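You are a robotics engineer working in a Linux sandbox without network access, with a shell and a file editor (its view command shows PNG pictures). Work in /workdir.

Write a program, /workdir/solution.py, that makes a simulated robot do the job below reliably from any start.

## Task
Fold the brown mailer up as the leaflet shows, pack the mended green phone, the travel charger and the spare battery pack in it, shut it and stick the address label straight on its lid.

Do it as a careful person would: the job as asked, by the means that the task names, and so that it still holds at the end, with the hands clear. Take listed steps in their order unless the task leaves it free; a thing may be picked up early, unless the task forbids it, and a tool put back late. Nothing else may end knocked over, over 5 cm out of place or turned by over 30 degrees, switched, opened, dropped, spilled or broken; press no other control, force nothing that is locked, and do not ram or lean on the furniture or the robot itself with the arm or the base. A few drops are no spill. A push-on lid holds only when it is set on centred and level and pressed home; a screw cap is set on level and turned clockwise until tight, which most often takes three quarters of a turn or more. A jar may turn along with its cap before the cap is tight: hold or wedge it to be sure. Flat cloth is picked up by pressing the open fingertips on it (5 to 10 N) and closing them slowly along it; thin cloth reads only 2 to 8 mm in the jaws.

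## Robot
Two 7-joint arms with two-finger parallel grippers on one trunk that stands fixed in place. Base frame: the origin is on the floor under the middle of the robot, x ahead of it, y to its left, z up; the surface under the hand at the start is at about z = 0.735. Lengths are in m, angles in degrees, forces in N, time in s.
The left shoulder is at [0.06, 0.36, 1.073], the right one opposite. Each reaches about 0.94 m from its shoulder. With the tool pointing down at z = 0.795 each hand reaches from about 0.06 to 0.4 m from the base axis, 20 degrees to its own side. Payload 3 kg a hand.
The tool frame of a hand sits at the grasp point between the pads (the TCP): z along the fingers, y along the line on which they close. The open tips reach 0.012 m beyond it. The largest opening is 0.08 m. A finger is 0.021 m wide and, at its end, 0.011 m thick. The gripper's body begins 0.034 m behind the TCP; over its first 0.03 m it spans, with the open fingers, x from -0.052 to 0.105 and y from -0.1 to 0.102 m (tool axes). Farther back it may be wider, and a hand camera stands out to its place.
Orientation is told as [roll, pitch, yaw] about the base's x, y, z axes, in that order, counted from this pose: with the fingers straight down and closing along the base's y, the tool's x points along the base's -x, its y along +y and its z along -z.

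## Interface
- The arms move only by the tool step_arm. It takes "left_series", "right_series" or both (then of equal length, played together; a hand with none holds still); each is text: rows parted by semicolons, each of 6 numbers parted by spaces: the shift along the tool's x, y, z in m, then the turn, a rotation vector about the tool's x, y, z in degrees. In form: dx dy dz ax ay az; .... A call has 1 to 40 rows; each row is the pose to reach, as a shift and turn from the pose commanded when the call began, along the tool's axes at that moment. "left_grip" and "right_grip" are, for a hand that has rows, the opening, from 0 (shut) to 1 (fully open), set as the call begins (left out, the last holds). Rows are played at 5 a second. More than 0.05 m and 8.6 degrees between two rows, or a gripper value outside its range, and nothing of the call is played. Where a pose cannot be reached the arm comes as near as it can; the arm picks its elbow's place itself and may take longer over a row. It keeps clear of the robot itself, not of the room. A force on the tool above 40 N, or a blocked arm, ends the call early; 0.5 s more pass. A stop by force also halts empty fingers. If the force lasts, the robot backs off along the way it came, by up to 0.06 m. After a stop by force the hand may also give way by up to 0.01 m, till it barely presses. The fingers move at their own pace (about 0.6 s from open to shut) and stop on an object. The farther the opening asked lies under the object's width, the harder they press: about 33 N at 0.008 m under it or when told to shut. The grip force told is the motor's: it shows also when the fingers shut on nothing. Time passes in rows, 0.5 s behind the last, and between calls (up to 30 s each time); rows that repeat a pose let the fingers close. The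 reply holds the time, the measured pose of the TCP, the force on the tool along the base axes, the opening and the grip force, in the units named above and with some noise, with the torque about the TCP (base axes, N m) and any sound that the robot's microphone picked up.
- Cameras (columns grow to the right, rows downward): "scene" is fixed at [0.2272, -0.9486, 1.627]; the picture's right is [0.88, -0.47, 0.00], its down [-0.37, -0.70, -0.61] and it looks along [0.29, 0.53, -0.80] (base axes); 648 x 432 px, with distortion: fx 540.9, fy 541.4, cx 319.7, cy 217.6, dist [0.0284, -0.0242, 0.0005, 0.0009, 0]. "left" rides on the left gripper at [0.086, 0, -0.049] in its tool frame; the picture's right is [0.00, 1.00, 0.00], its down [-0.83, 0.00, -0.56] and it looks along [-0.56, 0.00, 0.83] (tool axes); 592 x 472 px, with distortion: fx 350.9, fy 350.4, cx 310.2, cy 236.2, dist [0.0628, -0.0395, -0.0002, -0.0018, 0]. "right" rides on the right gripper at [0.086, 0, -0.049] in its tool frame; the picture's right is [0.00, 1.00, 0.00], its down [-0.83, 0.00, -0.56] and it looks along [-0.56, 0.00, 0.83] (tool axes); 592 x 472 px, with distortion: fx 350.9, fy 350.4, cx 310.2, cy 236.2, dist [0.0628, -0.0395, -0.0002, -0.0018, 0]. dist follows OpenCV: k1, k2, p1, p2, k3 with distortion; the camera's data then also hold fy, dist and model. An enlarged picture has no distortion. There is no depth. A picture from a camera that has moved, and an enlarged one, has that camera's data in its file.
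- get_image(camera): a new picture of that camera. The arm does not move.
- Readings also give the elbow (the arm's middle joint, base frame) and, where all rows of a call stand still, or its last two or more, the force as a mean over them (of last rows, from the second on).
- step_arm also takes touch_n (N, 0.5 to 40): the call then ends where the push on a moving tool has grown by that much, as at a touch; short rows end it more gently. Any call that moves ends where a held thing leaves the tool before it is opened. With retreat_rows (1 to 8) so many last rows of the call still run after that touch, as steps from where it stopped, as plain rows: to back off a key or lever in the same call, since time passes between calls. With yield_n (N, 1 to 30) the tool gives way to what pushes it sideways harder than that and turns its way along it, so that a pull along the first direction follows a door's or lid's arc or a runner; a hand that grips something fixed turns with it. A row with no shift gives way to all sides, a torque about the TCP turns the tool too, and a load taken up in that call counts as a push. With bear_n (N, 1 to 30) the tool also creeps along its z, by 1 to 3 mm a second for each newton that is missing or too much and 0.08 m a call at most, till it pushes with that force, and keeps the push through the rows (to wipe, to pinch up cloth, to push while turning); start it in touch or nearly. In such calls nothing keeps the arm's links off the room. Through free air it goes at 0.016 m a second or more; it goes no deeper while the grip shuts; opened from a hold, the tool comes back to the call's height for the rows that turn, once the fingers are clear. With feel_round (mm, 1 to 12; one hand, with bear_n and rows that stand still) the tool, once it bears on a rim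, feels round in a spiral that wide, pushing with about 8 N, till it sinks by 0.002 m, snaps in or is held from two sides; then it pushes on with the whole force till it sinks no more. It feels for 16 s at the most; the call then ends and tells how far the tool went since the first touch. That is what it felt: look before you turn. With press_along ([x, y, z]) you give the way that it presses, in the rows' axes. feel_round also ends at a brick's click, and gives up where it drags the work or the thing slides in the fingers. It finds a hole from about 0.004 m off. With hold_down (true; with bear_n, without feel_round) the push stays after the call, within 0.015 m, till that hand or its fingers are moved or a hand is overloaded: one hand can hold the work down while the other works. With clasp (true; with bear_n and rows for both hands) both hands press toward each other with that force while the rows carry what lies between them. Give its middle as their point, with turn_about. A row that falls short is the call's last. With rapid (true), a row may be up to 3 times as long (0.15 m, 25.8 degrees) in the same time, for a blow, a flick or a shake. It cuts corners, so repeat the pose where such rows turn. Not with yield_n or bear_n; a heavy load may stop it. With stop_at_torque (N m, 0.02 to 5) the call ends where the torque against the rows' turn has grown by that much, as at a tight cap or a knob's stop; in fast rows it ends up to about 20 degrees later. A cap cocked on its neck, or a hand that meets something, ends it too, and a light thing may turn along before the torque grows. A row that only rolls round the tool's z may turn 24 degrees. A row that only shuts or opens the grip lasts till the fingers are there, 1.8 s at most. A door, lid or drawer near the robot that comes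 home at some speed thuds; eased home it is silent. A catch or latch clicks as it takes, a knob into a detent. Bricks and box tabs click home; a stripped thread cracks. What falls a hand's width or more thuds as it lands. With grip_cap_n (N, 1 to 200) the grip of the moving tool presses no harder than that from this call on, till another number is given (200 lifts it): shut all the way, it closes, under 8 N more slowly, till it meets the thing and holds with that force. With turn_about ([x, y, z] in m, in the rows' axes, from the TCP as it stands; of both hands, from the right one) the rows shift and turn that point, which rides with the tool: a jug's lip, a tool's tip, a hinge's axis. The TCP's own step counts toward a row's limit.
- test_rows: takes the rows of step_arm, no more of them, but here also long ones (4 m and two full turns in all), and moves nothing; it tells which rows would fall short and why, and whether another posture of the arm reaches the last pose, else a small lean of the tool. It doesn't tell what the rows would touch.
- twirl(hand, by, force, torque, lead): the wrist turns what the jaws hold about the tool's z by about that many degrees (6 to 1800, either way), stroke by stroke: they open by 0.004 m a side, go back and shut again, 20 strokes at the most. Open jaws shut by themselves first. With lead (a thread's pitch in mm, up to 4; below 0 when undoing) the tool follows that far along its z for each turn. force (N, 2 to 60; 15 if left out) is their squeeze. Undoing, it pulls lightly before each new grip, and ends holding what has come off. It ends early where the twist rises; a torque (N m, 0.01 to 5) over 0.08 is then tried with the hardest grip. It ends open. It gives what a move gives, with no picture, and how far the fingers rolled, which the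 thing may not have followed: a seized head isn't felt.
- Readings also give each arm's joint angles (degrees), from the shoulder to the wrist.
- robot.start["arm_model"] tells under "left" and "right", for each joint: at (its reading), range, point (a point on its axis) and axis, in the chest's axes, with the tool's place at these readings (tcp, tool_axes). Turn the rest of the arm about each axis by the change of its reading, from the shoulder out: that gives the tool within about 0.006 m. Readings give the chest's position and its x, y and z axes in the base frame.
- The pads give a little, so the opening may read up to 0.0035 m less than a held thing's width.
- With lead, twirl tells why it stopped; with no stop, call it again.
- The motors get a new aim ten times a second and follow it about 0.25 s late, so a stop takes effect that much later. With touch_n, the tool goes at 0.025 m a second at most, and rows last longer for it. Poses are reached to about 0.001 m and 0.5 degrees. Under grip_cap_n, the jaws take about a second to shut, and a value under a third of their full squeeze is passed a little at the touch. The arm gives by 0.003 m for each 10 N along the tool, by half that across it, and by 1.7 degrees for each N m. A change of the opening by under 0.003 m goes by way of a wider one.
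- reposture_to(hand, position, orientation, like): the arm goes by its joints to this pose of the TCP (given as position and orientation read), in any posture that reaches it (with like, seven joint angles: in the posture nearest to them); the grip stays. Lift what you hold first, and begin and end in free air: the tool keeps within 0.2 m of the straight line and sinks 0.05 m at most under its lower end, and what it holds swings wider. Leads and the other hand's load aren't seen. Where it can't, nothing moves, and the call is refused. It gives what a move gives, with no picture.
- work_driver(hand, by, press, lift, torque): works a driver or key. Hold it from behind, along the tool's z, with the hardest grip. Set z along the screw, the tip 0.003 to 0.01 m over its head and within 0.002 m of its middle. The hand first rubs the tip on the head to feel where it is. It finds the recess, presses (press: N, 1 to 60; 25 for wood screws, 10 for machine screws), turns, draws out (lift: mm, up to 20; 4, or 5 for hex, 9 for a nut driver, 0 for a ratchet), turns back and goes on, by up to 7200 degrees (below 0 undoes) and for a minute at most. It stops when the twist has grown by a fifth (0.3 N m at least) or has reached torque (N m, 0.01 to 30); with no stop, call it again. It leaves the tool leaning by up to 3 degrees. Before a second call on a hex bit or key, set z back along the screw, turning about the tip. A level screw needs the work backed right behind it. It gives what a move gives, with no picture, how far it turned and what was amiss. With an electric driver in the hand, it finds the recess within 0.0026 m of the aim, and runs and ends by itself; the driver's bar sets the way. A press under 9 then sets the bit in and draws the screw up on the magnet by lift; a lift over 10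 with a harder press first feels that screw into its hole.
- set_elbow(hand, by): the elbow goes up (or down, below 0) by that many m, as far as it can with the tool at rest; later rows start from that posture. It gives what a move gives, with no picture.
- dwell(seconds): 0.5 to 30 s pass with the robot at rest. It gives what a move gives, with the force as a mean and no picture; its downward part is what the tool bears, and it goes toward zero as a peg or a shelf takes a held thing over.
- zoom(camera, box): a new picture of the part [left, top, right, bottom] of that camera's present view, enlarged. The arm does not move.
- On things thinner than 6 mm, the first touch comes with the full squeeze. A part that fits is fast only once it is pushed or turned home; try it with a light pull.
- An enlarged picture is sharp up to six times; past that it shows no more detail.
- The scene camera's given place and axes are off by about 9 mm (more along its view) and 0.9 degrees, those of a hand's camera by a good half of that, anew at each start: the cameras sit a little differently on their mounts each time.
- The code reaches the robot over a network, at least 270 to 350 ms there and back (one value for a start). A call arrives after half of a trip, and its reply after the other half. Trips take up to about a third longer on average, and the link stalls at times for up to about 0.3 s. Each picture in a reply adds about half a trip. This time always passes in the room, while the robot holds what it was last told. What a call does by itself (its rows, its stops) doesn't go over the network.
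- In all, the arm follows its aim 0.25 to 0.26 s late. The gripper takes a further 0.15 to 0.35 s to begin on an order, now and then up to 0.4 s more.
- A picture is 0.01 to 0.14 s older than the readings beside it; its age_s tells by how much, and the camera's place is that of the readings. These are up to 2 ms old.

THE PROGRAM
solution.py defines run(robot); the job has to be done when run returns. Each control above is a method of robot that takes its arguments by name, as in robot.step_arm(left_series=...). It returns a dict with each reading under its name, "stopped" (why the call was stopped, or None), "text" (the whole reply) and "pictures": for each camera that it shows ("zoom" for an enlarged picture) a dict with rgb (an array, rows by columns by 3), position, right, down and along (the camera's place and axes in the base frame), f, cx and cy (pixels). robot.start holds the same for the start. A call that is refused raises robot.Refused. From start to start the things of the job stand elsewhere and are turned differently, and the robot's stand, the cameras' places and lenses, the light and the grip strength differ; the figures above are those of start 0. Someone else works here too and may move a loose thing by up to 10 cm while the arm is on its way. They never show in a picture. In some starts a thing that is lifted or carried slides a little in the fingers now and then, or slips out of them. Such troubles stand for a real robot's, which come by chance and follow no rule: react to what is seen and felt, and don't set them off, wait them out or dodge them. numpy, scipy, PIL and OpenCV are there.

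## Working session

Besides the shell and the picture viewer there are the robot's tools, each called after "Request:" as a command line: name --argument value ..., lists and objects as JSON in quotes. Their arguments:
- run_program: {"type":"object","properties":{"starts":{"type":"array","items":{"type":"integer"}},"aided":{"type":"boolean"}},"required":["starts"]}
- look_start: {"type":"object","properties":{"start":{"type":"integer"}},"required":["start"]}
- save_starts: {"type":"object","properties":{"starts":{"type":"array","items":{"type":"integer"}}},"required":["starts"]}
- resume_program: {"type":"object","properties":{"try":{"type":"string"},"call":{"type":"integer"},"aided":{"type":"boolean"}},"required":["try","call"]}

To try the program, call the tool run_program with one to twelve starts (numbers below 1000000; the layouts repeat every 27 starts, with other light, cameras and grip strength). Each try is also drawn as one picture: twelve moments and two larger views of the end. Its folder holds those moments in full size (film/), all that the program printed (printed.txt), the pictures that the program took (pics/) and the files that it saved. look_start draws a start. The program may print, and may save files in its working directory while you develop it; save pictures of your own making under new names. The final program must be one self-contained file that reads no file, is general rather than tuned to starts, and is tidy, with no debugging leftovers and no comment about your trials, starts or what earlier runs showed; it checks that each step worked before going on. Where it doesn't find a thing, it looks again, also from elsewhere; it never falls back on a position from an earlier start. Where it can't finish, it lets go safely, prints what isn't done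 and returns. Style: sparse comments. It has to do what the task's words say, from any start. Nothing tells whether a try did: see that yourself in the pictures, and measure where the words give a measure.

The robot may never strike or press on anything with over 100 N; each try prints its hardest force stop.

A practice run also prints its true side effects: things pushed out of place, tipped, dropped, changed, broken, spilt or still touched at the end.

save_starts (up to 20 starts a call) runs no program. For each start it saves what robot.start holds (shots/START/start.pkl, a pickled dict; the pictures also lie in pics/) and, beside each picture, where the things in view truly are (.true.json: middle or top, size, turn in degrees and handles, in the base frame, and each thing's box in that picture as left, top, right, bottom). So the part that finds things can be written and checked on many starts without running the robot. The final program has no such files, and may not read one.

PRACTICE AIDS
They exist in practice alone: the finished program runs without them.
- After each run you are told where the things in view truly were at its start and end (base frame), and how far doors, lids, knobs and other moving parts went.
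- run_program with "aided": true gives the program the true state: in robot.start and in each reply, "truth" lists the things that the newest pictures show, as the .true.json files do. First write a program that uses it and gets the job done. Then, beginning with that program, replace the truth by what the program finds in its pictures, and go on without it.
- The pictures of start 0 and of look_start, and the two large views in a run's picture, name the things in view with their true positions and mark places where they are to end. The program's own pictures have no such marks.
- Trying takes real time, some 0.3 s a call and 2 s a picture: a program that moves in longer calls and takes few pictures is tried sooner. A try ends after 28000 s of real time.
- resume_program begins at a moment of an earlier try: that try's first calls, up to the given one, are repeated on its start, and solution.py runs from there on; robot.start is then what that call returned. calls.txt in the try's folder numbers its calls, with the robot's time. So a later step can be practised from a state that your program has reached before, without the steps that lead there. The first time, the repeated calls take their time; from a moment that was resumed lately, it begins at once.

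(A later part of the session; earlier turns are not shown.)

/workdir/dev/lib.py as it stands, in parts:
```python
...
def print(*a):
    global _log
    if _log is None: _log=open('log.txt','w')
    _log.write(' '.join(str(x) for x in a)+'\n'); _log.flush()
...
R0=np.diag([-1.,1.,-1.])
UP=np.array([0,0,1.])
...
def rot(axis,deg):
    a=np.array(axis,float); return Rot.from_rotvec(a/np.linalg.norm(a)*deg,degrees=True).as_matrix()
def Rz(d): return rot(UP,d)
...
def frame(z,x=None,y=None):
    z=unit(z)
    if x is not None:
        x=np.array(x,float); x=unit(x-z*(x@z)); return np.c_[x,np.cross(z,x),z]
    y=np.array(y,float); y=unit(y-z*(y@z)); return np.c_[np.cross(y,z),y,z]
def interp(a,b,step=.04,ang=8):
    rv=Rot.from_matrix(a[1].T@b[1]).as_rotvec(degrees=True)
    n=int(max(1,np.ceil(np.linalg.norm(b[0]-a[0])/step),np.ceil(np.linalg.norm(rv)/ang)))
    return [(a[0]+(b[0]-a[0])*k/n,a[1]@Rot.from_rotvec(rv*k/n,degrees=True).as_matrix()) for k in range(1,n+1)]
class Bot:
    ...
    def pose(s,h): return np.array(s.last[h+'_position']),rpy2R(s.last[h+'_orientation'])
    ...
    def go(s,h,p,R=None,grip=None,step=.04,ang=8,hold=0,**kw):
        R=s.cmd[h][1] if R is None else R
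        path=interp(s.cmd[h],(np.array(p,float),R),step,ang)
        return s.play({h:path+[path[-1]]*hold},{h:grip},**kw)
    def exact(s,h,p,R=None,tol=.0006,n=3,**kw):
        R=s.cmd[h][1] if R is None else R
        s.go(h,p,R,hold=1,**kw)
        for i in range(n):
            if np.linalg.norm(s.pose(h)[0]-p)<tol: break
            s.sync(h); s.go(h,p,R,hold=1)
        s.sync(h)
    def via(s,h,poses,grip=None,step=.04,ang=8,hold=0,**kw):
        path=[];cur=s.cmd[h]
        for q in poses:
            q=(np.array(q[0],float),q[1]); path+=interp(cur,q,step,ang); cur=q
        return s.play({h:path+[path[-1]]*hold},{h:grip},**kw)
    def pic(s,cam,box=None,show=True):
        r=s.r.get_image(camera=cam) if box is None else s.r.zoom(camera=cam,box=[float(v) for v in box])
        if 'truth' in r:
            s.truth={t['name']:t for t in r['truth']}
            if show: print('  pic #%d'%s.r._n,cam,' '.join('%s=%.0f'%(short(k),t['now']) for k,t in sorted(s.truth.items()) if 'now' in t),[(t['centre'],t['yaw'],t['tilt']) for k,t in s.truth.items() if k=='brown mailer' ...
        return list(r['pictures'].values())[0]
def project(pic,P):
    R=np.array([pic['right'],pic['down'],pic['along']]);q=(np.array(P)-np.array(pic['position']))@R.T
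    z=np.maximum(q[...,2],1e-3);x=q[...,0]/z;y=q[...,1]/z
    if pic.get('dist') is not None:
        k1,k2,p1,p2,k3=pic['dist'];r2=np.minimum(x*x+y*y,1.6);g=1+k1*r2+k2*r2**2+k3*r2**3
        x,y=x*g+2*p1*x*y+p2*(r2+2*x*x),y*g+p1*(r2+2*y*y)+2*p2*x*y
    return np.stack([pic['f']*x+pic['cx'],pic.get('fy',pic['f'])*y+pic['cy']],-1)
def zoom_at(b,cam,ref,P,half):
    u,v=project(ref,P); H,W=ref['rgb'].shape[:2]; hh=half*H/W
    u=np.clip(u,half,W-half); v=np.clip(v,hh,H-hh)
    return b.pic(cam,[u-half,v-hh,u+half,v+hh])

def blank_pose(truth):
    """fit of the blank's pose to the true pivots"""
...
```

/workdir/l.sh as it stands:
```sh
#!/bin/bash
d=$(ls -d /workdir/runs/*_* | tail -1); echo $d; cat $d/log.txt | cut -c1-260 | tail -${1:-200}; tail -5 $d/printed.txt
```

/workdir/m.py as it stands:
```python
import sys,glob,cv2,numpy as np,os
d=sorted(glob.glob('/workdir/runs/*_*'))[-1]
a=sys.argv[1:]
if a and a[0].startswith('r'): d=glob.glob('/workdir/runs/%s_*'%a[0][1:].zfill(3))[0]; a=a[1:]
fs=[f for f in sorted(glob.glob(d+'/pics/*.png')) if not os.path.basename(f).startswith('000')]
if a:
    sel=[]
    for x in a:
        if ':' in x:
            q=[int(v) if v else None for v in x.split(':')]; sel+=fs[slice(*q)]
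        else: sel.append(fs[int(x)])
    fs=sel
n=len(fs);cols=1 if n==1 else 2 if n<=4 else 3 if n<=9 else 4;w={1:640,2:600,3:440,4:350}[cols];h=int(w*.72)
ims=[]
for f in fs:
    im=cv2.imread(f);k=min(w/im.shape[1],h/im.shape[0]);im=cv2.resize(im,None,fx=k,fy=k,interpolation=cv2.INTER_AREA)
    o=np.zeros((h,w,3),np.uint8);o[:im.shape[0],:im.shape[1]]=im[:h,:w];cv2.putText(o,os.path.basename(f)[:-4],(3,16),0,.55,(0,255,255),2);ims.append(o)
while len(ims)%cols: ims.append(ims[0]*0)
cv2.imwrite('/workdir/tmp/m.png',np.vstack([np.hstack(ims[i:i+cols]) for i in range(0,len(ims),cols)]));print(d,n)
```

View /workdir/tmp/m.png

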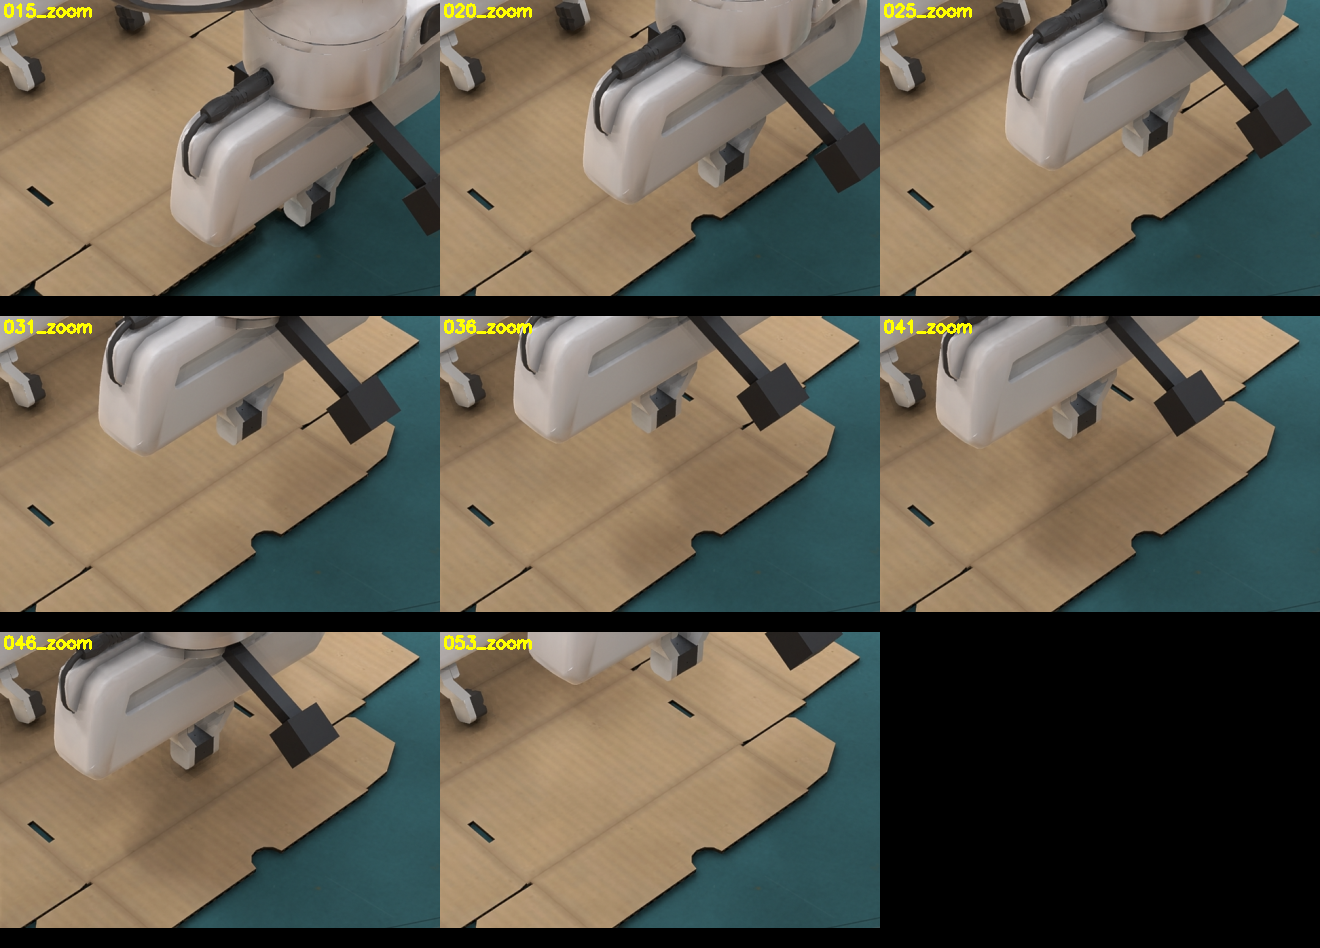

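```bash
cd /workdir; cat > dev/e3.py <<'E'
def run(robot):
    b=Bot(robot); t0=time.time()
    c,M=blank_pose(robot.start['truth'])
    W=lambda x,y,z:c+M@np.array([x,y,z])/1000
    L=lambda p:M.T@(p-c)*1000
    sc=robot.start['pictures']['scene']
    RL=M@frame([0,-.8,-1],x=[0,1,0])
    b.go('left',W(20,45,150),RL,grip=1)
    b.go('left',W(20,45,25),RL,hold=1)
    b.go('left',W(20,45,5),RL,touch_n=3,step=.005)
    b.go('left',b.cmd['left'][0],bear_n=25,hold_down=True,hold=5,press_along=list(RL.T@-UP))
    RR=M@frame([0,0,-1],x=[-1,0,0])
    b.go('right',W(25,-130,120),RR,grip=0)
    b.exact('right',W(25,-130,20),RR,n=1)
    b.go('right',W(25,-130,5),touch_n=2,step=.005)
    p=b.cmd['right'][0]
    b.go('right',p+M@[0,.02,0],touch_n=4,step=.004)
    pa=list(RR.T@M@[0,1,0])
    b.go('right',b.cmd['right'][0],bear_n=9,press_along=pa,hold=4)
    def rep(n=0):
        print('   ',L(b.pose('right')[0]),M.T@b.last.get('right_mean force',[0,0,0]))
        zoom_at(b,'scene',sc,W(0,-80,20),70)
    rep()
    for k in range(3):
        b.go('right',b.cmd['right'][0]+[0,0,.005],bear_n=9,press_along=pa,hold=2,step=.0025)
        rep()
    def at(a,r=40):
        a=np.radians(a)
        y=-51.3-r*np.cos(a)-1.5*np.sin(a); z=r*np.sin(a)-1.5*np.cos(a)
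        return W(25,y-11.5,z+12)
    b.go('right',at(25),step=.004,hold=4); rep()
    prev=25
    for a,back in((60,20),(90,40),(120,60)):
        b.via('right',[(at(x),RR) for x in np.arange(prev,a+1,5)],hold=5); rep()
        b.via('right',[(at(x),RR) for x in np.arange(a,back-1,-5)],hold=5); rep()
        prev=back
    b.go('right',at(prev)+[0,0,.08])
    robot.dwell(seconds=10); rep()
E
cat dev/lib.py dev/e3.py > solution.py
```

```text
(no output)
```

Request:
run_program --starts '[12]' --aided true

```text
start 12: the program ran to its end; ended at 67 s after 34 calls; force stops 1, the hardest at 43 N; side effects: pk box lid is still touched; picture: runs/010_start12/film.png
truly, at the start (base frame, m): brown mailer middle [0.45, -0.431, 0.738], turned 28.0 degrees; mended green phone middle [0.413, -0.694, 0.743], turned -163.0 degrees; brown mailer inside top [0.448, -0.428, 0.74], turned 28.0 degrees; travel charger middle [0.598, -0.73, 0.745], turned 116.0 degrees; spare battery pack middle [0.702, -0.656, 0.743], turned -77.0 degrees; address label middle [0.446, -0.033, 0.81], turned -87.0 degrees; brown mailer front wall middle [0.489, -0.503, 0.738], turned to 0.0 degrees (shut 90.0, open 0.0); brown mailer left front ear middle [0.389, -0.555, 0.738], turned to -0.0 degrees (shut 90.0, open 0.0); label feeder middle [0.489, -0.031, 0.772], turned -87.0 degrees; brown mailer left outer wall middle [0.341, -0.49, 0.738], turned to -0.0 degrees (shut 90.0, open 0.0); brown mailer right front ear middle [0.587, -0.449, 0.738], turned to -0.0 degrees (shut 90.0, open 0.0); brown mailer left wall top middle [0.311, -0.506, 0.738], turned to -0.0 degrees (shut 90.0, open 0.0); brown mailer back wall middle [0.411, -0.359, 0.738], turned to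 -0.0 degrees (shut 90.0, open 0.0); brown mailer left inner wall middle [0.282, -0.522, 0.738], turned to -0.0 degrees (shut 90.0, open 0.0); brown mailer right outer wall middle [0.559, -0.372, 0.738], turned to -0.0 degrees (shut 90.0, open 0.0); brown mailer left back ear middle [0.313, -0.414, 0.738], turned to 0.0 degrees (shut 90.0, open 0.0)
truly, at the end (base frame, m): brown mailer middle [0.45, -0.429, 0.739], turned 28.0 degrees; mended green phone middle [0.413, -0.694, 0.743], turned -163.0 degrees; brown mailer inside top [0.448, -0.426, 0.74], turned 28.0 degrees; travel charger middle [0.598, -0.73, 0.745], turned 116.0 degrees; spare battery pack middle [0.702, -0.656, 0.743], turned -77.0 degrees; address label middle [0.446, -0.033, 0.81], turned -87.0 degrees; brown mailer back wall middle [0.411, -0.357, 0.739], turned to -0.0 degrees (shut 90.0, open 0.0); brown mailer right back ear middle [0.51, -0.305, 0.739], turned to 0.1 degrees (shut 90.0, open 0.0); brown mailer right outer wall middle [0.559, -0.37, 0.739], turned to 0.5 degrees (shut 90.0, open 0.0); brown mailer lid middle [0.372, -0.287, 0.738], turned to 0.0 degrees (shut 90.0, open 0.0); brown mailer front wall middle [0.489, -0.501, 0.74], turned to 3.6 degrees (shut 90.0, open 0.0); brown mailer left back ear middle [0.312, -0.412, 0.739], turned to 0.2 degrees (shut 90.0, open 0.0); brown mailer right lid wing middle [0.464, -0.237, 0.739], turned to 0.2 degrees (shut 90.0, open 0.0); brown mailer right wall top middle [0.589, -0.354, 0.739], turned to -0.0 degrees (shut 90.0, open 0.0); brown mailer left outer wall middle [0.341, -0.488, 0.739], turned to 0.3 degrees (shut 90.0, open 0.0); brown mailer right front ear middle [0.587, -0.447, 0.74], turned to 0.0 degrees (shut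 90.0, open 0.0)
truly, parts that move: brown mailer front wall turns from 90 (shut) to 0 (open) degrees: 0 at the start, 0 to 4 on the way, 3.6 at the end; brown mailer left front ear turns from 90 (shut) to 0 (open) degrees: -0 at the start, -0 to -0 on the way, -0 at the end; brown mailer left outer wall turns from 90 (shut) to 0 (open) degrees: -0 at the start, -0 to 0.3 on the way, 0.3 at the end; brown mailer right front ear turns from 90 (shut) to 0 (open) degrees: -0 at the start, -0 to -0 on the way, 0 at the end; brown mailer left wall top turns from 90 (shut) to 0 (open) degrees: -0 at the start, -0 to -0 on the way, -0 at the end; brown mailer back wall turns from 90 (shut) to 0 (open) degrees: -0 at the start, -0 to 4.2 on the way, -0 at the end; brown mailer left inner wall turns from 90 (shut) to 0 (open) degrees: -0 at the start, -0 to -0 on the way, -0 at the end; brown mailer right outer wall turns from 90 (shut) to 0 (open) degrees: -0 at the start, -0 to 0.5 on the way, 0.5 at the end
```

```bash
cd /workdir; ./l.sh | cut -c1-150; python3 m.py 0:9
```

```text
/workdir/runs/010_start12
#2 t=2.7 left [ 0.4474 -0.3829  0.8888] err [ 0.9 -1.   0.3] 0.2 F [-1.7  0.8  0.1] w 0.0802 
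#3 t=4.5 left [ 0.4467 -0.3825  0.7644] err [ 0.2 -0.6  0.9] 0.3 F [-0.1 -0.1  0. ] w 0.0802 
#4 t=5.8 left [ 0.4466 -0.3821  0.7612] err [ 0.1 -0.2 17.7] 0.4 F [ 0.1  1.  -0.6] w 0.0802 stopped in row 3 (left hand): touch
#5 t=7.8 left [ 0.4471 -0.3824  0.7556] err [ 0.5 -0.3 -5.6] 1.9 F [-1.3 -0.2 23.9] w 0.0802 
#6 t=9.6 right [ 0.5333 -0.5334  0.8584] err [-0.5  0.3 -0.1] 0.1 F [ 0.2 -0.2  0.6] w 0.0002 
#7 t=11.2 right [ 0.533  -0.5335  0.7583] err [-0.8  0.2 -0.2] 0.1 F [ 0.4 -0.1 -0.3] w 0.0002 
#8 t=12.3 right [ 0.5335 -0.5336  0.7587] err [-0.3  0.1  0.2] 0.1 F [-0.1  0.5  0.1] w 0.0002 
#9 t=14.0 right [ 0.5343 -0.5337  0.7492] err [ 0.5 -0.   5.7] 0.0 F [0.5 0.4 1.4] w 0.0002 stopped in row 4 (right hand): touch
#10 t=15.6 right [ 0.5303 -0.5274  0.749 ] err [  5.5 -11.3  -0.2] 0.1 F [-1.6 -1.1  0.8] w 0.0002 stopped in row 4 (right hand): touch
#11 t=17.4 right [ 0.5301 -0.5267  0.7499] err [-0.2  0.7  0.9] 0.5 F [ 3.7 -7.8  0.2] w 0.0002 
    [  25.084  -122.1019   11.4   ] [-0.321  -8.3078 -0.21  ]
  pic #12 scene BW=-0 FW=1 LBE=0 LFE=-0 L=0 RBE=0 RFE=0 RLW=0 ROW=0 RWT=-0 [([0.45, -0.431, 0.738], 28.0, 0)]
#13 t=19.6 right [ 0.5301 -0.5265  0.7544] err [ 0.   0.2 -0.5] 0.0 F [ 2.8 -8.4 -0.2] w 0.0002 
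    [  25.1787 -121.9258   15.9   ] [-2.1716 -8.8573 -0.17  ]
  pic #14 scene BW=1 FW=2 LBE=0 LFE=-0 L=0 RBE=0 RFE=0 RLW=0 ROW=0 RWT=-0 [([0.45, -0.431, 0.74], 28.0, 1)]
#15 t=21.8 right [ 0.53   -0.5263  0.7591] err [-0.1  0.2 -0.3] 0.0 F [ 3.1 -7.8 -0.6] w 0.0002 
    [  25.1853 -121.7022   20.6   ] [-1.6678 -8.7648 -0.25  ]
  pic #16 scene BW=2 FW=3 LBE=0 LFE=-0 L=0 RBE=0 RFE=0 RLW=0 ROW=0 RWT=-0 [([0.45, -0.431, 0.741], 28.0, 2)]
#17 t=24.0 right [ 0.5296 -0.5254  0.7653] err [-0.4  0.9  1.2] 0.1 F [ 4.8 -8.7 -0.5] w 0.0002 
    [  25.259  -120.7201   26.8   ] [-0.7599 -9.0823 -0.15  ]
  pic #18 scene BW=4 FW=4 LBE=0 LFE=-0 L=0 RBE=0 RFE=0 RLW=0 ROW=0 RWT=-0 [([0.45, -0.431, 0.742], 28.0, 4)]
#19 t=27.2 right [ 0.5181 -0.504   0.7655] err [-1.3  3.  -0.5] 0.5 F [-0.8 -0.7  0.6] w 0.0002 
    [ 25.2594 -96.4259  27.    ] [0.0555 0.061  0.06  ]
  pic #20 scene BW=-0 FW=4 LBE=0 LFE=-0 L=0 RBE=0 RFE=0 RLW=0 ROW=0 RWT=-0 [([0.45, -0.429, 0.738], 28.0, 0)]
#21 t=31.0 right [ 0.51   -0.49    0.7838] err [-2.   3.3 -0.6] 0.5 F [-0.3 -0.3 -0.9] w 0.0002 
    [ 24.7518 -80.2595  45.3   ] [-0.0243 -0.0664 -0.03  ]
  pic #22 scene BW=-0 FW=4 LBE=0 LFE=-0 L=0 RBE=0 RFE=0 RLW=0 ROW=0 RWT=-0 [([0.45, -0.429, 0.738], 28.0, 0)]
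#23 t=35.0 right [ 0.5174 -0.5053  0.7622] err [-2.6  2.8 -0.6] 0.5 F [-0.3  0.1 -0.5] w 0.0002 
    [ 24.0274 -97.2396  23.7   ] [-0.0778 -0.0603 -0.22  ]
  pic #24 scene BW=-0 FW=4 LBE=0 LFE=-0 L=0 RBE=0 RFE=0 RLW=0 ROW=0 RWT=-0 [([0.45, -0.429, 0.738], 28.0, 0)]
#25 t=40.2 right [ 0.5031 -0.4756  0.7915] err [0.4 0.2 1. ] 1.3 F [  5.5 -10.1   0.7] w 0.0002 
    [ 25.4905 -64.3088  53.    ] [  0.3522 -11.5759   1.34  ]
  pic #26 scene BW=-0 FW=4 LBE=0 LFE=-0 L=0 RBE=0 RFE=0 RLW=0 ROW=0 RWT=-0 [([0.45, -0.429, 0.738], 28.0, 0)]
#27 t=44.6 right [ 0.5147 -0.4993  0.7741] err [-2.2  3.  -1. ] 0.5 F [-0.2 -0.1 -0.1] w 0.0002 
    [ 24.4894 -90.6764  35.6   ] [ 0.094   0.1538 -0.02  ]
  pic #28 scene BW=-0 FW=4 LBE=0 LFE=-0 L=0 RBE=0 RFE=0 RLW=0 ROW=0 RWT=-0 [([0.45, -0.429, 0.738], 28.0, 0)]
#29 t=49.4 right [ 0.5003 -0.4698  0.7945] err [  7.2 -11.8   8.6] 3.7 F [-0.4 -1.3  0.7] w 0.0003 stops so far: 1, the hardest at 43 N | stopped in r
    [ 25.7697 -57.8744  56.    ] [0. 0. 0.]
  pic #30 scene BW=-0 FW=4 LBE=0 LFE=-0 L=0 RBE=0 RFE=0 RLW=0 ROW=0 RWT=-0 [([0.45, -0.429, 0.739], 28.0, 0)]
#31 t=54.2 right [ 0.5124 -0.4929  0.7842] err [ 0.4  0.4 -0.2] 0.7 F [-0.1  0.6 -0.3] w 0.0 stops so far: 1, the hardest at 43 N
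    [ 25.493  -83.9501  45.7   ] [-0.0901 -0.0197 -0.19  ]
  pic #32 scene BW=-0 FW=4 LBE=0 LFE=-0 L=0 RBE=0 RFE=0 RLW=0 ROW=0 RWT=-0 [([0.45, -0.429, 0.739], 28.0, 0)]
#33 t=55.8 right [ 0.5106 -0.492   0.8643] err [-1.4  1.3 -0.1] 0.8 F [-0.6  1.2  0.2] w 0.0 stops so far: 1, the hardest at 43 N
    [ 24.3335 -82.3052 125.8   ] [0. 0. 0.]
  pic #35 scene BW=-0 FW=4 LBE=0 LOW=0 L=0 RBE=0 RFE=0 RLW=0 ROW=0 RWT=-0 [([0.45, -0.429, 0.739], 28.0, 0)]
/workdir/runs/010_start12 9
```

View /workdir/tmp/m.png

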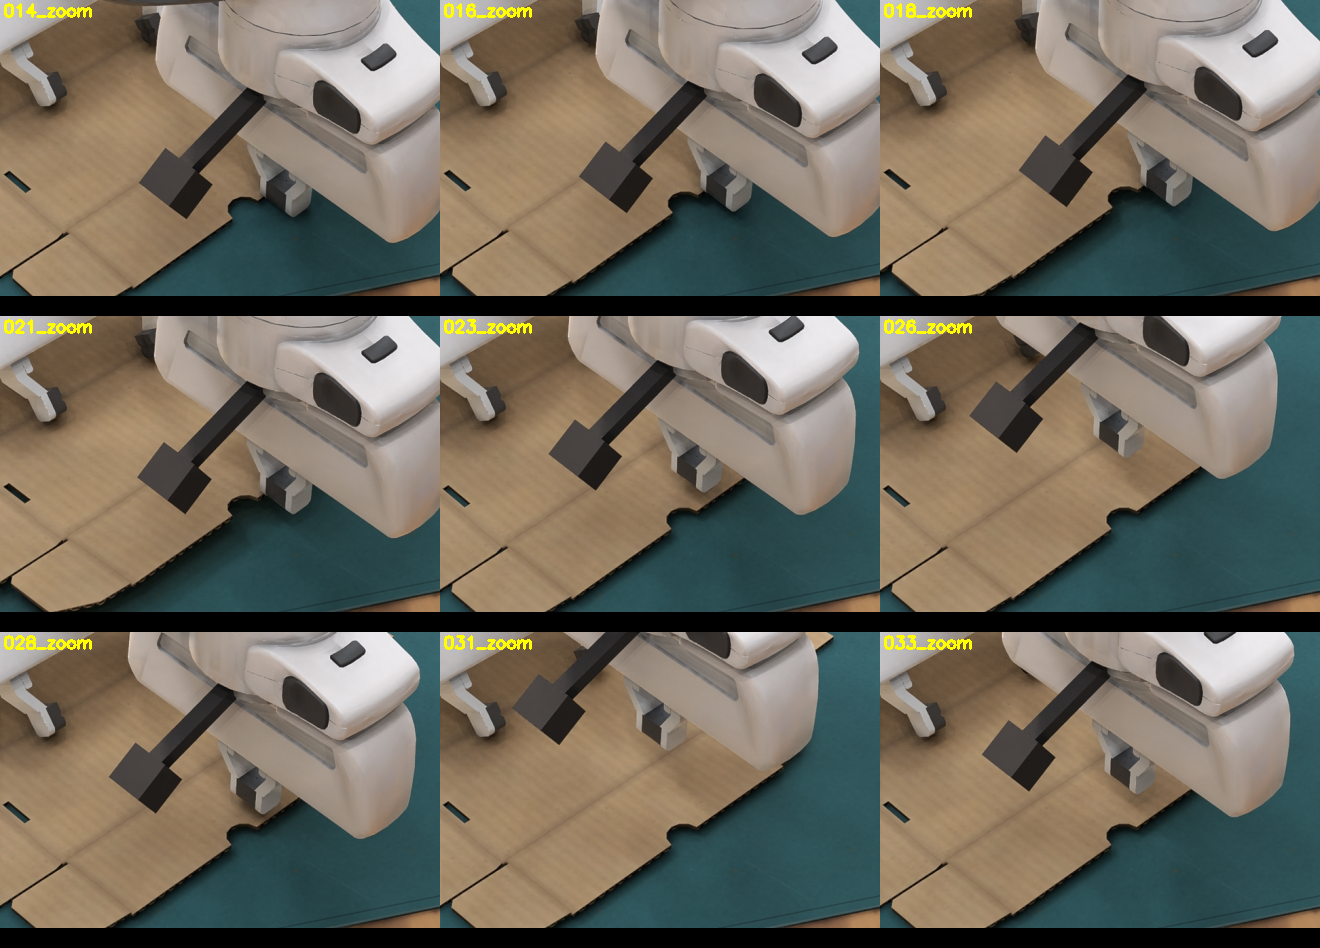

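```bash
cd /workdir; cat > dev/kin.py <<'E'
def skew(a): return np.array([[0,-a[2],a[1]],[a[2],0,-a[0]],[-a[1],a[0],0]])
def hand_points():
    """spheres (x,y,z,r) in the tool frame, fingers left out"""
    s=[]
    for y in np.linspace(-.084,.084,9):
        s.append((0,y,-.052,.019)); s.append((0,y*.93,-.078,.026 if abs(y)>.05 else .032))
    for z in(-.115,-.14,-.17): s.append((0,0,z,.046))
    s+= [(0,-.062,-.127,.03),(0,.07,-.108,.018),(.092,0,-.058,.022),(.068,0,-.075,.012),(.048,0,-.09,.012)]
    return np.array(s)
class Chain:
    def __init__(s,model,chest):
        s.at=np.array(model['at']);s.lim=np.array(model['range'])
        s.pt=np.array(model['point'])+chest;s.ax=np.array(model['axis']);s.ax/=np.linalg.norm(s.ax,axis=1)[:,None]
        s.p=np.array(model['tcp'])+chest;s.R=np.array(model['tool_axes']).T
        s.K=[skew(a) for a in s.ax];s.KK=[k@k for k in s.K]
    def fk(s,q):
        R=np.eye(3);t=np.zeros(3);P=np.empty((7,3));A=np.empty((7,3))
        for i,d in enumerate(np.radians(q-s.at)):
            P[i]=R@s.pt[i]+t;A[i]=R@s.ax[i]
            R=R@(np.eye(3)+np.sin(d)*s.K[i]+(1-np.cos(d))*s.KK[i]);t=P[i]-R@s.pt[i]
        return R@s.p+t,R@s.R,P,A
    def ik(s,p,R,q,n=40,margin=2):
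        q=np.array(q,float);lo=s.lim[:,0]+margin;hi=s.lim[:,1]-margin
        for i in range(n):
            pp,RR,P,A=s.fk(q);E=R@RR.T
            e=np.r_[p-pp,.3*Rot.from_matrix(E).as_rotvec()]
            if np.linalg.norm(e)<2e-4: break
            J=np.vstack([np.cross(A,pp-P).T,.3*A.T])
            d=J.T@np.linalg.solve(J@J.T+1e-4*np.eye(6),e)
            stuck=((q<=lo)&(d<0))|((q>=hi)&(d>0))
            if stuck.any():
                J[:,stuck]=0;d=J.T@np.linalg.solve(J@J.T+1e-4*np.eye(6),e)
            d=np.degrees(d);d*=min(1,15/np.abs(d).max())
            q=np.clip(q+d,lo,hi)
        return q,np.linalg.norm(e)
    def spheres(s,q):
        p,R,P,A=s.fk(q);H=hand_points()
        out=[np.c_[p+H[:,:3]@R.T,H[:,3]]]
        w=P[5];z=R[:,2];k=p-z*.207
        ex=[(w,.055),(k,.05),(k-z*.035,.05),((w+k)/2,.05)]
        up=-A[4] if A[4]@(w-P[3])>0 else A[4]
        for sg in(1,-1): ex+=[(w+sg*A[5]*.075,.052),(w+sg*A[5]*.08+up*.07,.04),(w+sg*A[5]*.07+up*.14,.04)]
        for d in(.2,.26,.32): ex.append((w+up*d,.06))
        for sg in(-.06,0,.06): ex.append((P[3]+A[3]*sg,.062))
        out.append(np.array([np.r_[a,r] for a,r in ex]))
        return np.vstack(out)
def gap(a,b): return (np.linalg.norm(a[:,None,:3]-b[None,:,:3],axis=2)-a[:,None,3]-b[None,:,3]).min()
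E
cat > tmp/ov.py <<'E'
import sys;sys.path.insert(0,'dev')
exec(open('dev/lib.py').read());exec(open('dev/kin.py').read())
import builtins;print=builtins.print
ims=[]
for s in(7,10,3,9):
    d=pickle.load(open(f'shots/{s}/start.pkl','rb'));pic=d['pictures']['scene'];im=cv2.resize(pic['rgb'][:,:,::-1],None,fx=1,fy=1)
    for h in('left','right'):
        ch=Chain(d['arm_model'][h],np.array(d['chest position']))
        S=ch.spheres(np.array(d[h+'_joint angles']))
        for x in S:
            u=project(pic,x[:3]);z=(x[:3]-pic['position'])@np.array(pic['along'])
            if z>.05: cv2.circle(im,tuple(int(v) for v in u),int(pic['f']*x[3]/z),(0,0,255) if h=='left' else(255,0,0),1)
    ims.append(im)
cv2.imwrite('tmp/a.png',np.vstack([np.hstack(ims[:2]),np.hstack(ims[2:])]))
d=pickle.load(open(f'shots/10/start.pkl','rb'));ch=Chain(d['arm_model']['right'],np.array(d['chest position']))
print(ch.fk(np.array([-5.4, 21.1, 3.1, 156.0, -20.5, 2.9, 27.0]))[0],'0.436, -0.3423, 0.752')
print(ch.fk(np.array([-19.6, 15.0, 19.6, 100.6, 0.6, 98.6, 9.8]))[0],'0.5607, -0.3616, 1.0525')
for s in range(20):
    d=pickle.load(open(f'shots/{s}/start.pkl','rb'));print(d['left_joint angles'],d['right_joint angles'])
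E
python3 tmp/ov.py
```

```text
[ 0.4368 -0.3432  0.7523] 0.436, -0.3423, 0.752
[ 0.5601 -0.3614  1.0523] 0.5607, -0.3616, 1.0525
[41.4, 12.8, 4.5, 111.8, -1.2, 55.4, 46.5] [-50.9, -21.6, -20.0, 144.2, -8.7, 56.6, -64.7]
[42.4, 12.2, 3.9, 110.0, -1.0, 57.9, 46.7] [-16.0, -40.5, -0.5, 154.3, -0.4, 66.2, -16.3]
[40.0, 23.7, 4.0, 97.2, -1.9, 59.2, 44.7] [4.4, -59.8, -26.2, 164.4, -23.4, 74.0, -2.7]
[27.2, 31.9, 5.8, 87.0, -3.5, 61.3, 33.8] [-16.1, -21.7, 0.9, 152.2, 0.5, 49.6, -15.5]
[33.5, 12.4, 12.8, 111.4, -3.2, 56.6, 47.8] [-24.1, -20.0, 0.9, 144.7, 0.4, 55.3, -23.5]
[38.3, 8.8, 5.2, 115.2, -0.9, 56.0, 44.0] [-21.3, -15.6, 0.6, 142.7, 0.2, 52.9, -20.8]
[33.7, 7.9, 6.4, 107.6, -1.0, 64.6, 40.5] [-26.5, -22.3, 1.9, 151.1, 1.0, 51.1, -25.4]
[38.8, 36.4, 3.4, 80.5, -2.2, 63.2, 42.5] [-20.1, -17.8, 0.8, 148.5, 0.4, 49.3, -19.6]
[30.7, 29.1, 3.7, 84.3, -2.0, 66.6, 34.8] [-21.9, -17.7, 0.5, 140.5, 0.2, 57.2, -21.5]
[35.1, 5.9, 6.5, 118.2, -0.8, 55.9, 42.0] [-18.1, -19.1, 1.9, 147.0, 0.8, 52.2, -16.8]
[48.0, 12.1, -0.9, 105.7, 0.2, 62.3, 47.0] [-30.6, -39.1, 0.5, 158.4, 0.4, 60.7, -30.4]
[34.0, 9.4, 6.0, 108.5, -1.1, 62.2, 40.4] [-15.8, -34.9, -1.5, 151.2, -1.0, 63.8, -16.6]
[-42.8, -12.8, 89.8, 121.6, 15.0, 59.3, 39.2] [-23.0, -15.9, 1.3, 145.3, 0.5, 50.7, -22.1]
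[41.6, 13.2, 6.4, 105.9, -1.7, 61.0, 48.7] [-34.7, -20.8, 2.4, 156.6, 1.2, 44.2, -33.4]
[51.2, 14.3, -5.6, 112.6, 1.7, 53.2, 44.7] [-19.9, -19.4, 1.5, 145.9, 0.7, 53.5, -19.0]
[43.2, 12.8, 4.8, 105.1, -1.2, 62.2, 48.4] [-9.8, -37.0, 0.5, 153.9, 0.3, 63.2, -9.5]
[61.6, 15.5, -16.5, 112.3, 5.5, 52.9, 42.4] [-40.1, -23.7, -30.2, 143.9, -13.8, 57.7, -60.6]
[59.2, 11.0, -16.6, 117.0, 3.9, 52.5, 40.5] [-30.1, -19.2, 1.6, 153.1, 0.7, 46.1, -29.1]
[30.0, 18.9, 5.3, 105.6, -2.1, 55.6, 36.2] [-70.1, -19.6, -1.5, 145.2, -0.6, 54.4, -71.1]
[63.3, 14.2, -20.0, 116.5, 6.2, 50.3, 39.9] [-34.3, -30.2, 4.0, 148.5, 2.4, 61.7, -32.0]
```

View /workdir/tmp/a.png

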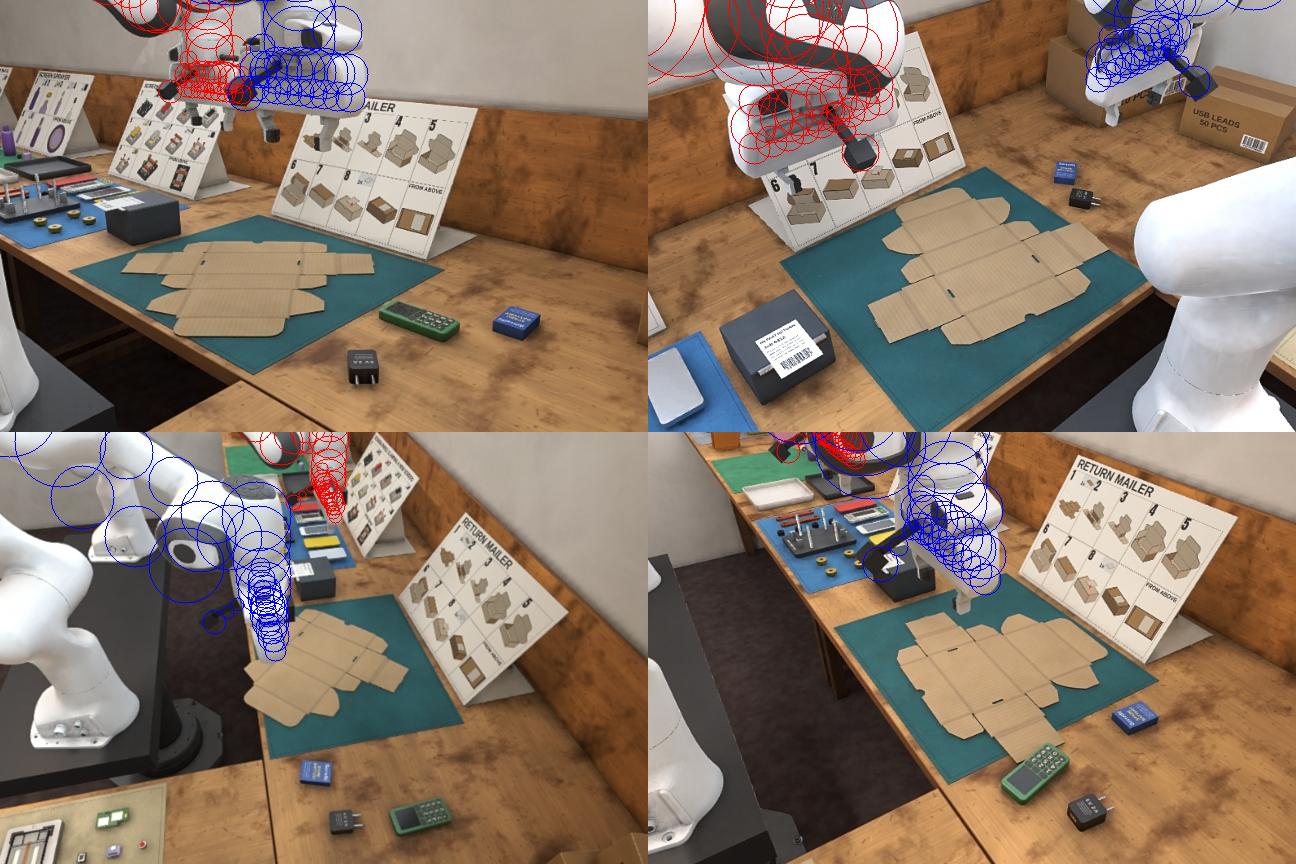

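```bash
cd /workdir; python3 - <<'E'
s=open('dev/kin.py').read()
s=s.replace("for sg in(1,-1): ex+=[(w+sg*A[5]*.075,.052),(w+sg*A[5]*.08+up*.07,.04),(w+sg*A[5]*.07+up*.14,.04)]","ex+=[(w-A[5]*.075,.055),(w-A[5]*.08+up*.07,.042),(w-A[5]*.065+up*.14,.042),(w+A[5]*.015,.052)]")
s+='''
def _panels():
    P={'B':(None,None,None,[(-93.2,-51.3),(93.2,-51.3),(93.2,51.3),(-93.2,51.3)])}
    P['FW']=('B',(0,-51.3),(-1,0),[(-89.8,-51.3),(-89.8,-111.7),(-10.5,-111.7),(-8,-104.5),(0,-101.2),(8,-104.5),(10.5,-111.7),(89.8,-111.7),(89.8,-51.3)])
    P['BW']=('B',(0,51.3),(1,0),[(89.8,51.3),(89.8,112.2),(-89.8,112.2),(-89.8,51.3)])
    P['L']=('BW',(0,112.2),(1,0),[(82.4,112.2),(82.4,212.2),(-82.4,212.2),(-82.4,112.2)])
    P['TF']=('L',(0,212.2),(1,0),[(77.2,212.2),(77.2,245),(75,254),(69,262),(62,265.6),(54,267),(-54,267),(-62,265.6),(-69,262),(-75,254),(-77.2,245),(-77.2,212.2)])
    for n,g in(('L',-1),('R',1)):
        m=lambda pts:[(g*x,y) for x,y in pts]
        ear=[(90,55),(133,55),(136.8,58.5),(136.8,94.7),(111.5,108.7),(90,109.8)]
        P[n+'FE']=('FW',(g*90,0),(0,-g),m([(x,-y) for x,y in ear]))
        P[n+'BE']=('BW',(g*90,0),(0,-g),m(ear))
        P[n+'OW']=('B',(g*93.2,0),(0,-g),m([(93.2,-51.3),(99,-52.8),(154.4,-52.8),(154.4,52.8),(99,52.8),(93.2,51.3)]))
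        P[n+'WT']=(n+'OW',(g*154.4,0),(0,-g),m([(154.4,-48.7),(161.1,-48.7),(161.1,48.7),(154.4,48.7)]))
        P[n+'IW']=(n+'WT',(g*161.1,0),(0,-g),m([(161.1,-48.7),(219.4,-45.6),(219.4,45.6),(161.1,48.7)]))
        P[n+'LW']=('L',(g*82,0),(0,-g),m([(82,115),(91,117),(103,123),(115,133.5),(125,145),(133.7,156.7),(133.7,186.7),(82,204.4)]))
    return P
PANELS=_panels()
def panel_frames(ang):
    F={}
    for k,(par,piv,ax,pts) in PANELS.items():
        if par is None: F[k]=(np.eye(3),np.zeros(3));continue
        R,t=F[par];Q=rot([*ax,0],ang.get(k,0));p=np.array([*piv,0.])
        F[k]=(R@Q,t+R@(p-Q@p))
    return F
def panel_cloud(ang,step=4):
    out={}
    for k,(R,t) in panel_frames(ang).items():
        pts=np.array(PANELS[k][3],np.float32);lo=pts.min(0);hi=pts.max(0)
        G=[(x,y) for x in np.arange(lo[0],hi[0],step) for y in np.arange(lo[1],hi[1],step) if cv2.pointPolygonTest(pts,(float(x),float(y)),False)>0]
        for a,b in zip(pts,np.roll(pts,1,0)): G+=list(np.linspace(a,b,int(np.linalg.norm(a-b)/step*2)+2))
        G=np.array(G);out[k]=np.c_[G,np.zeros(len(G))]@R.T+t
    return out
def box_dist(q,lo,hi):
    d=np.maximum(np.array(lo)-q,q-np.array(hi));return np.linalg.norm(np.maximum(d,0),axis=1)+np.minimum(d.max(1),0)
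def hand_dist(p,R,w,pts):
    """mm, same frame; distances to fingers, body, camera"""
    q=(pts-p)@R;f=np.c_[q[:,0],np.abs(q[:,1])-w/2,q[:,2]]
    fin=np.minimum(box_dist(f,(-10.5,0,-8),(10.5,11.5,12)),box_dist(f-np.c_[0*f[:,0],np.clip((-8-f[:,2])*.55,0,15),0*f[:,0]],(-10.5,0,-34),(10.5,11.5,-8)))
    body=np.minimum(box_dist(q,(-21,-102,-60),(21,102,-34)),box_dist(q,(-32,-102,-100),(32,102,-55)))
    body=np.minimum(body,box_dist(q,(-46,-90,-200),(46,46,-100)))
    cam=np.minimum(box_dist((q-[93,0,-59])@rot([0,1,0],-34),(-13,-13,-13),(13,13,13)),box_dist((q-[55,0,-85])@rot([0,1,0],-34),(-40,-7,-5),(40,7,5)))
    return fin.min(),body.min(),cam.min()
'''
open('dev/kin.py','w').write(s)
E
cat > tmp/off.py <<'E'
exec(open('/workdir/dev/lib.py').read());exec(open('/workdir/dev/kin.py').read())
import builtins,json;print=builtins.print
D=pickle.load(open('/workdir/shots/10/start.pkl','rb'))
CH={h:Chain(D['arm_model'][h],np.array([0,0,1.073])) for h in('left','right')}
Q0={'left':np.array([42,12,0,110,0,58,42.]),'right':np.array([-10,-10,0,140,0,50,-10.])}
def solve(h,p,R,q=None):
    q=Q0[h] if q is None else q
    a=CH[h].fk(q)[:2]
    for pp,RR in interp(a,(p,R),.05,15): q,e=CH[h].ik(pp,RR,q,n=8)
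    return CH[h].ik(p,R,q)
def start_pose(s):
    return blank_pose(json.load(open(f'/workdir/shots/{s}/pics/000_scene.true.json'))['things'])
E
cat > tmp/t1.py <<'E'
exec(open('tmp/off.py').read())
c,M=start_pose(12);W=lambda x,y,z:c+M@np.array([x,y,z])/1000
print('check runs')
for RLz,yl,RRx,pr in(([0,-.45,-1],90,[0,-1,0],(25,-23,36)),([0,-.45,-1],90,[0,-1,0],(25,-40,52)),([0,-.8,-1],45,[-1,0,0],(25,-64,53)),([0,-.8,-1],45,[-1,0,0],(25,-80,45))):
    ql,e1=solve('left',W(20,yl,17),M@frame(RLz,x=[0,1,0]));qr,e2=solve('right',W(*pr),M@frame([0,0,-1],x=RRx))
    print(e1.round(4),e2.round(4),gap(CH['left'].spheres(ql),CH['right'].spheres(qr)))
for tilt in(0,15,30):
  for y in(-122,-62,-35):
    ql,e1=solve('left',W(20,38,17),M@frame([0,-.55,-1],x=[0,1,0]));qr,e2=solve('right',W(25,y,50),M@frame([0,np.tan(np.radians(tilt)),-1],x=[0,-1,0]))
    print(tilt,y,e1.round(4),e2.round(4),gap(CH['left'].spheres(ql),CH['right'].spheres(qr)).round(3),ql.round(),qr.round())
E
python3 tmp/t1.py
```

```text
check runs
0.0001 0.0 0.04786499169663475
0.0001 0.0 0.06335572513892412
0.0 0.0 0.027704343080417058
0.0 0.0 0.04087043601412489
0 -122 0.0 0.0 0.098 [ 56.  73.  10.  59. -19.  20.  11.] [ -21.   24.    1.  136.   -2.   20. -137.]
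0 -62 0.0 0.0 0.049 [ 56.  73.  10.  59. -19.  20.  11.] [ -16.   20.    1.  145.   -1.   16. -132.]
0 -35 0.0 0.0 0.03 [ 56.  73.  10.  59. -19.  20.  11.] [ -13.   18.    1.  148.   -1.   14. -129.]
15 -122 0.0 0.0 0.141 [ 56.  73.  10.  59. -19.  20.  11.] [ -21.   27.   -0.  128.   16.   38. -153.]
15 -62 0.0 0.0 0.086 [ 56.  73.  10.  59. -19.  20.  11.] [ -16.   22.   -0.  137.   20.   34. -152.]
15 -35 0.0 0.0 0.062 [ 56.  73.  10.  59. -19.  20.  11.] [ -13.   20.   -0.  140.   22.   32. -151.]
30 -122 0.0 0.0 0.173 [ 56.  73.  10.  59. -19.  20.  11.] [ -21.   32.   -4.  117.   23.   58. -160.]
30 -62 0.0 0.0 0.113 [ 56.  73.  10.  59. -19.  20.  11.] [ -16.   27.   -4.  127.   27.   53. -160.]
30 -35 0.0 0.0 0.086 [ 56.  73.  10.  59. -19.  20.  11.] [ -13.   25.   -4.  131.   29.   51. -160.]
```

```bash
cd /workdir; ls runs/010_start12/film runs/009_start12/film; python3 -c "
import cv2,glob,numpy as np
a=sorted(glob.glob('runs/010_start12/film/*'));b=sorted(glob.glob('runs/009_start12/film/*'))
ims=[cv2.imread(f) for f in (a[7],a[8],b[7],b[8])]
cv2.imwrite('tmp/a.png',np.vstack([np.hstack(ims[:2]),np.hstack(ims[2:])]))"; grep -n "#29" runs/010_start12/log.txt
```

```text
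runs/009_start12/film:
00_0s.png
01_6s.png
02_12s.png
03_25s.png
04_30s.png
05_37s.png
06_42s.png
07_53s.png
08_63s.png
09_79s.png
10_102s.png
11_102s.png

runs/010_start12/film:
00_0s.png
01_6s.png
02_11s.png
03_17s.png
04_24s.png
05_31s.png
06_31s.png
07_40s.png
08_50s.png
09_56s.png
10_67s.png
11_67s.png
37:#29 t=49.4 right [ 0.5003 -0.4698  0.7945] err [  7.2 -11.8   8.6] 3.7 F [-0.4 -1.3  0.7] w 0.0003 stops so far: 1, the hardest at 43 N | stopped in row 18 (right hand): the force on the tool passed its limit at 43 N (the readings are from after the stop) (hand on the other arm); the commanded pose is now the measured one
```

View /workdir/tmp/a.png

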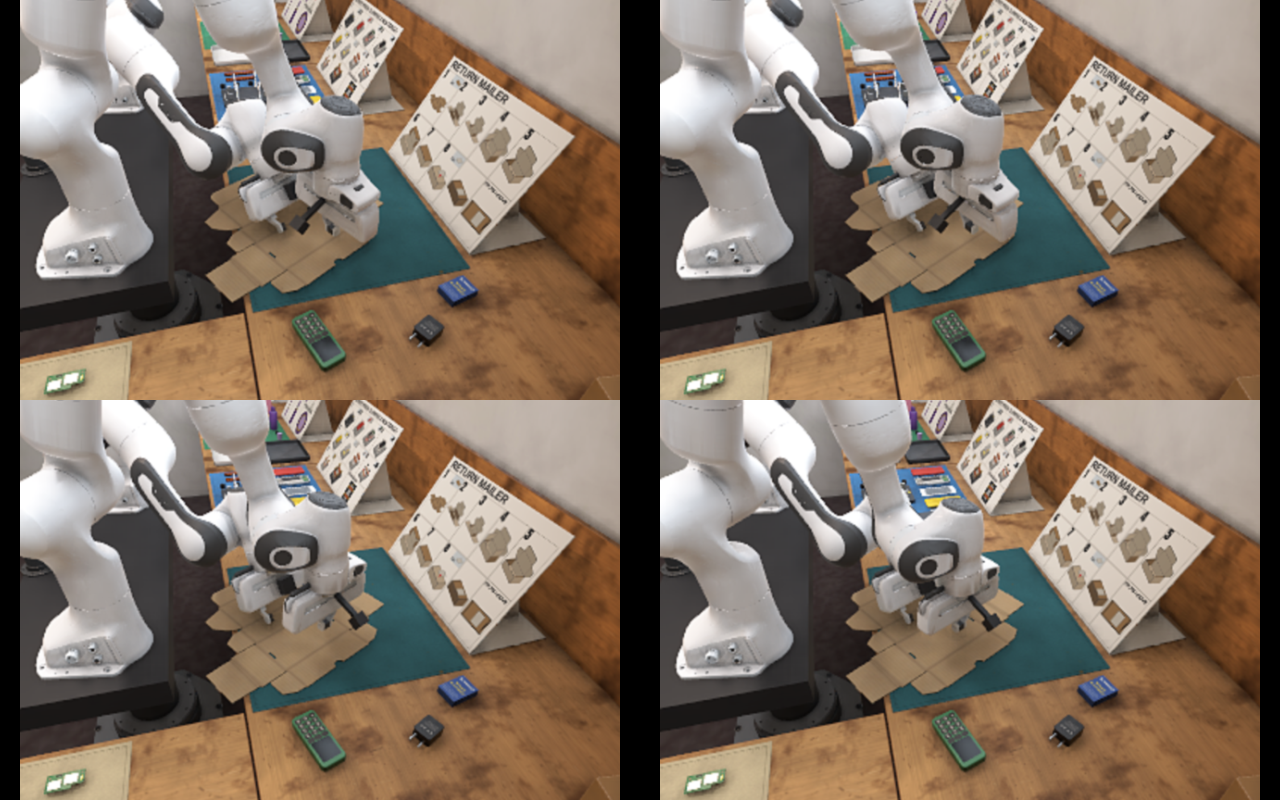

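```bash
cd /workdir; cat > dev/e4.py <<'E'
def run(robot):
    b=Bot(robot); out=[]
    pl=np.array([.5,-.05,1.0])
    b.go('left',pl,Rz(0)@R0,grip=.3)
    cam=np.array([.5,-.45,1.08])
    R=frame([0,1,0],y=[1,0,0])@rot([0,1,0],34)
    if R[2,0]>0: R=frame([0,1,0],y=[-1,0,0])@rot([0,1,0],34)
    b.go('right',cam-R@[.086,0,-.049],R,hold=2)
    for a in(0,-90,-180):
        b.go('left',pl,Rz(a)@R0,hold=2)
        ref=b.pic('right')
        z=zoom_at(b,'right',ref,pl+[0,0,.11],170)
        z2=zoom_at(b,'right',ref,pl+[0,0,.015],50)
        out.append((ref,z,z2,{k:v for k,v in b.last.items() if k!='pictures'}))
    pickle.dump(out,open('hand.pkl','wb'))
E
cat dev/lib.py dev/e4.py > solution.py
```

```text
(no output)
```

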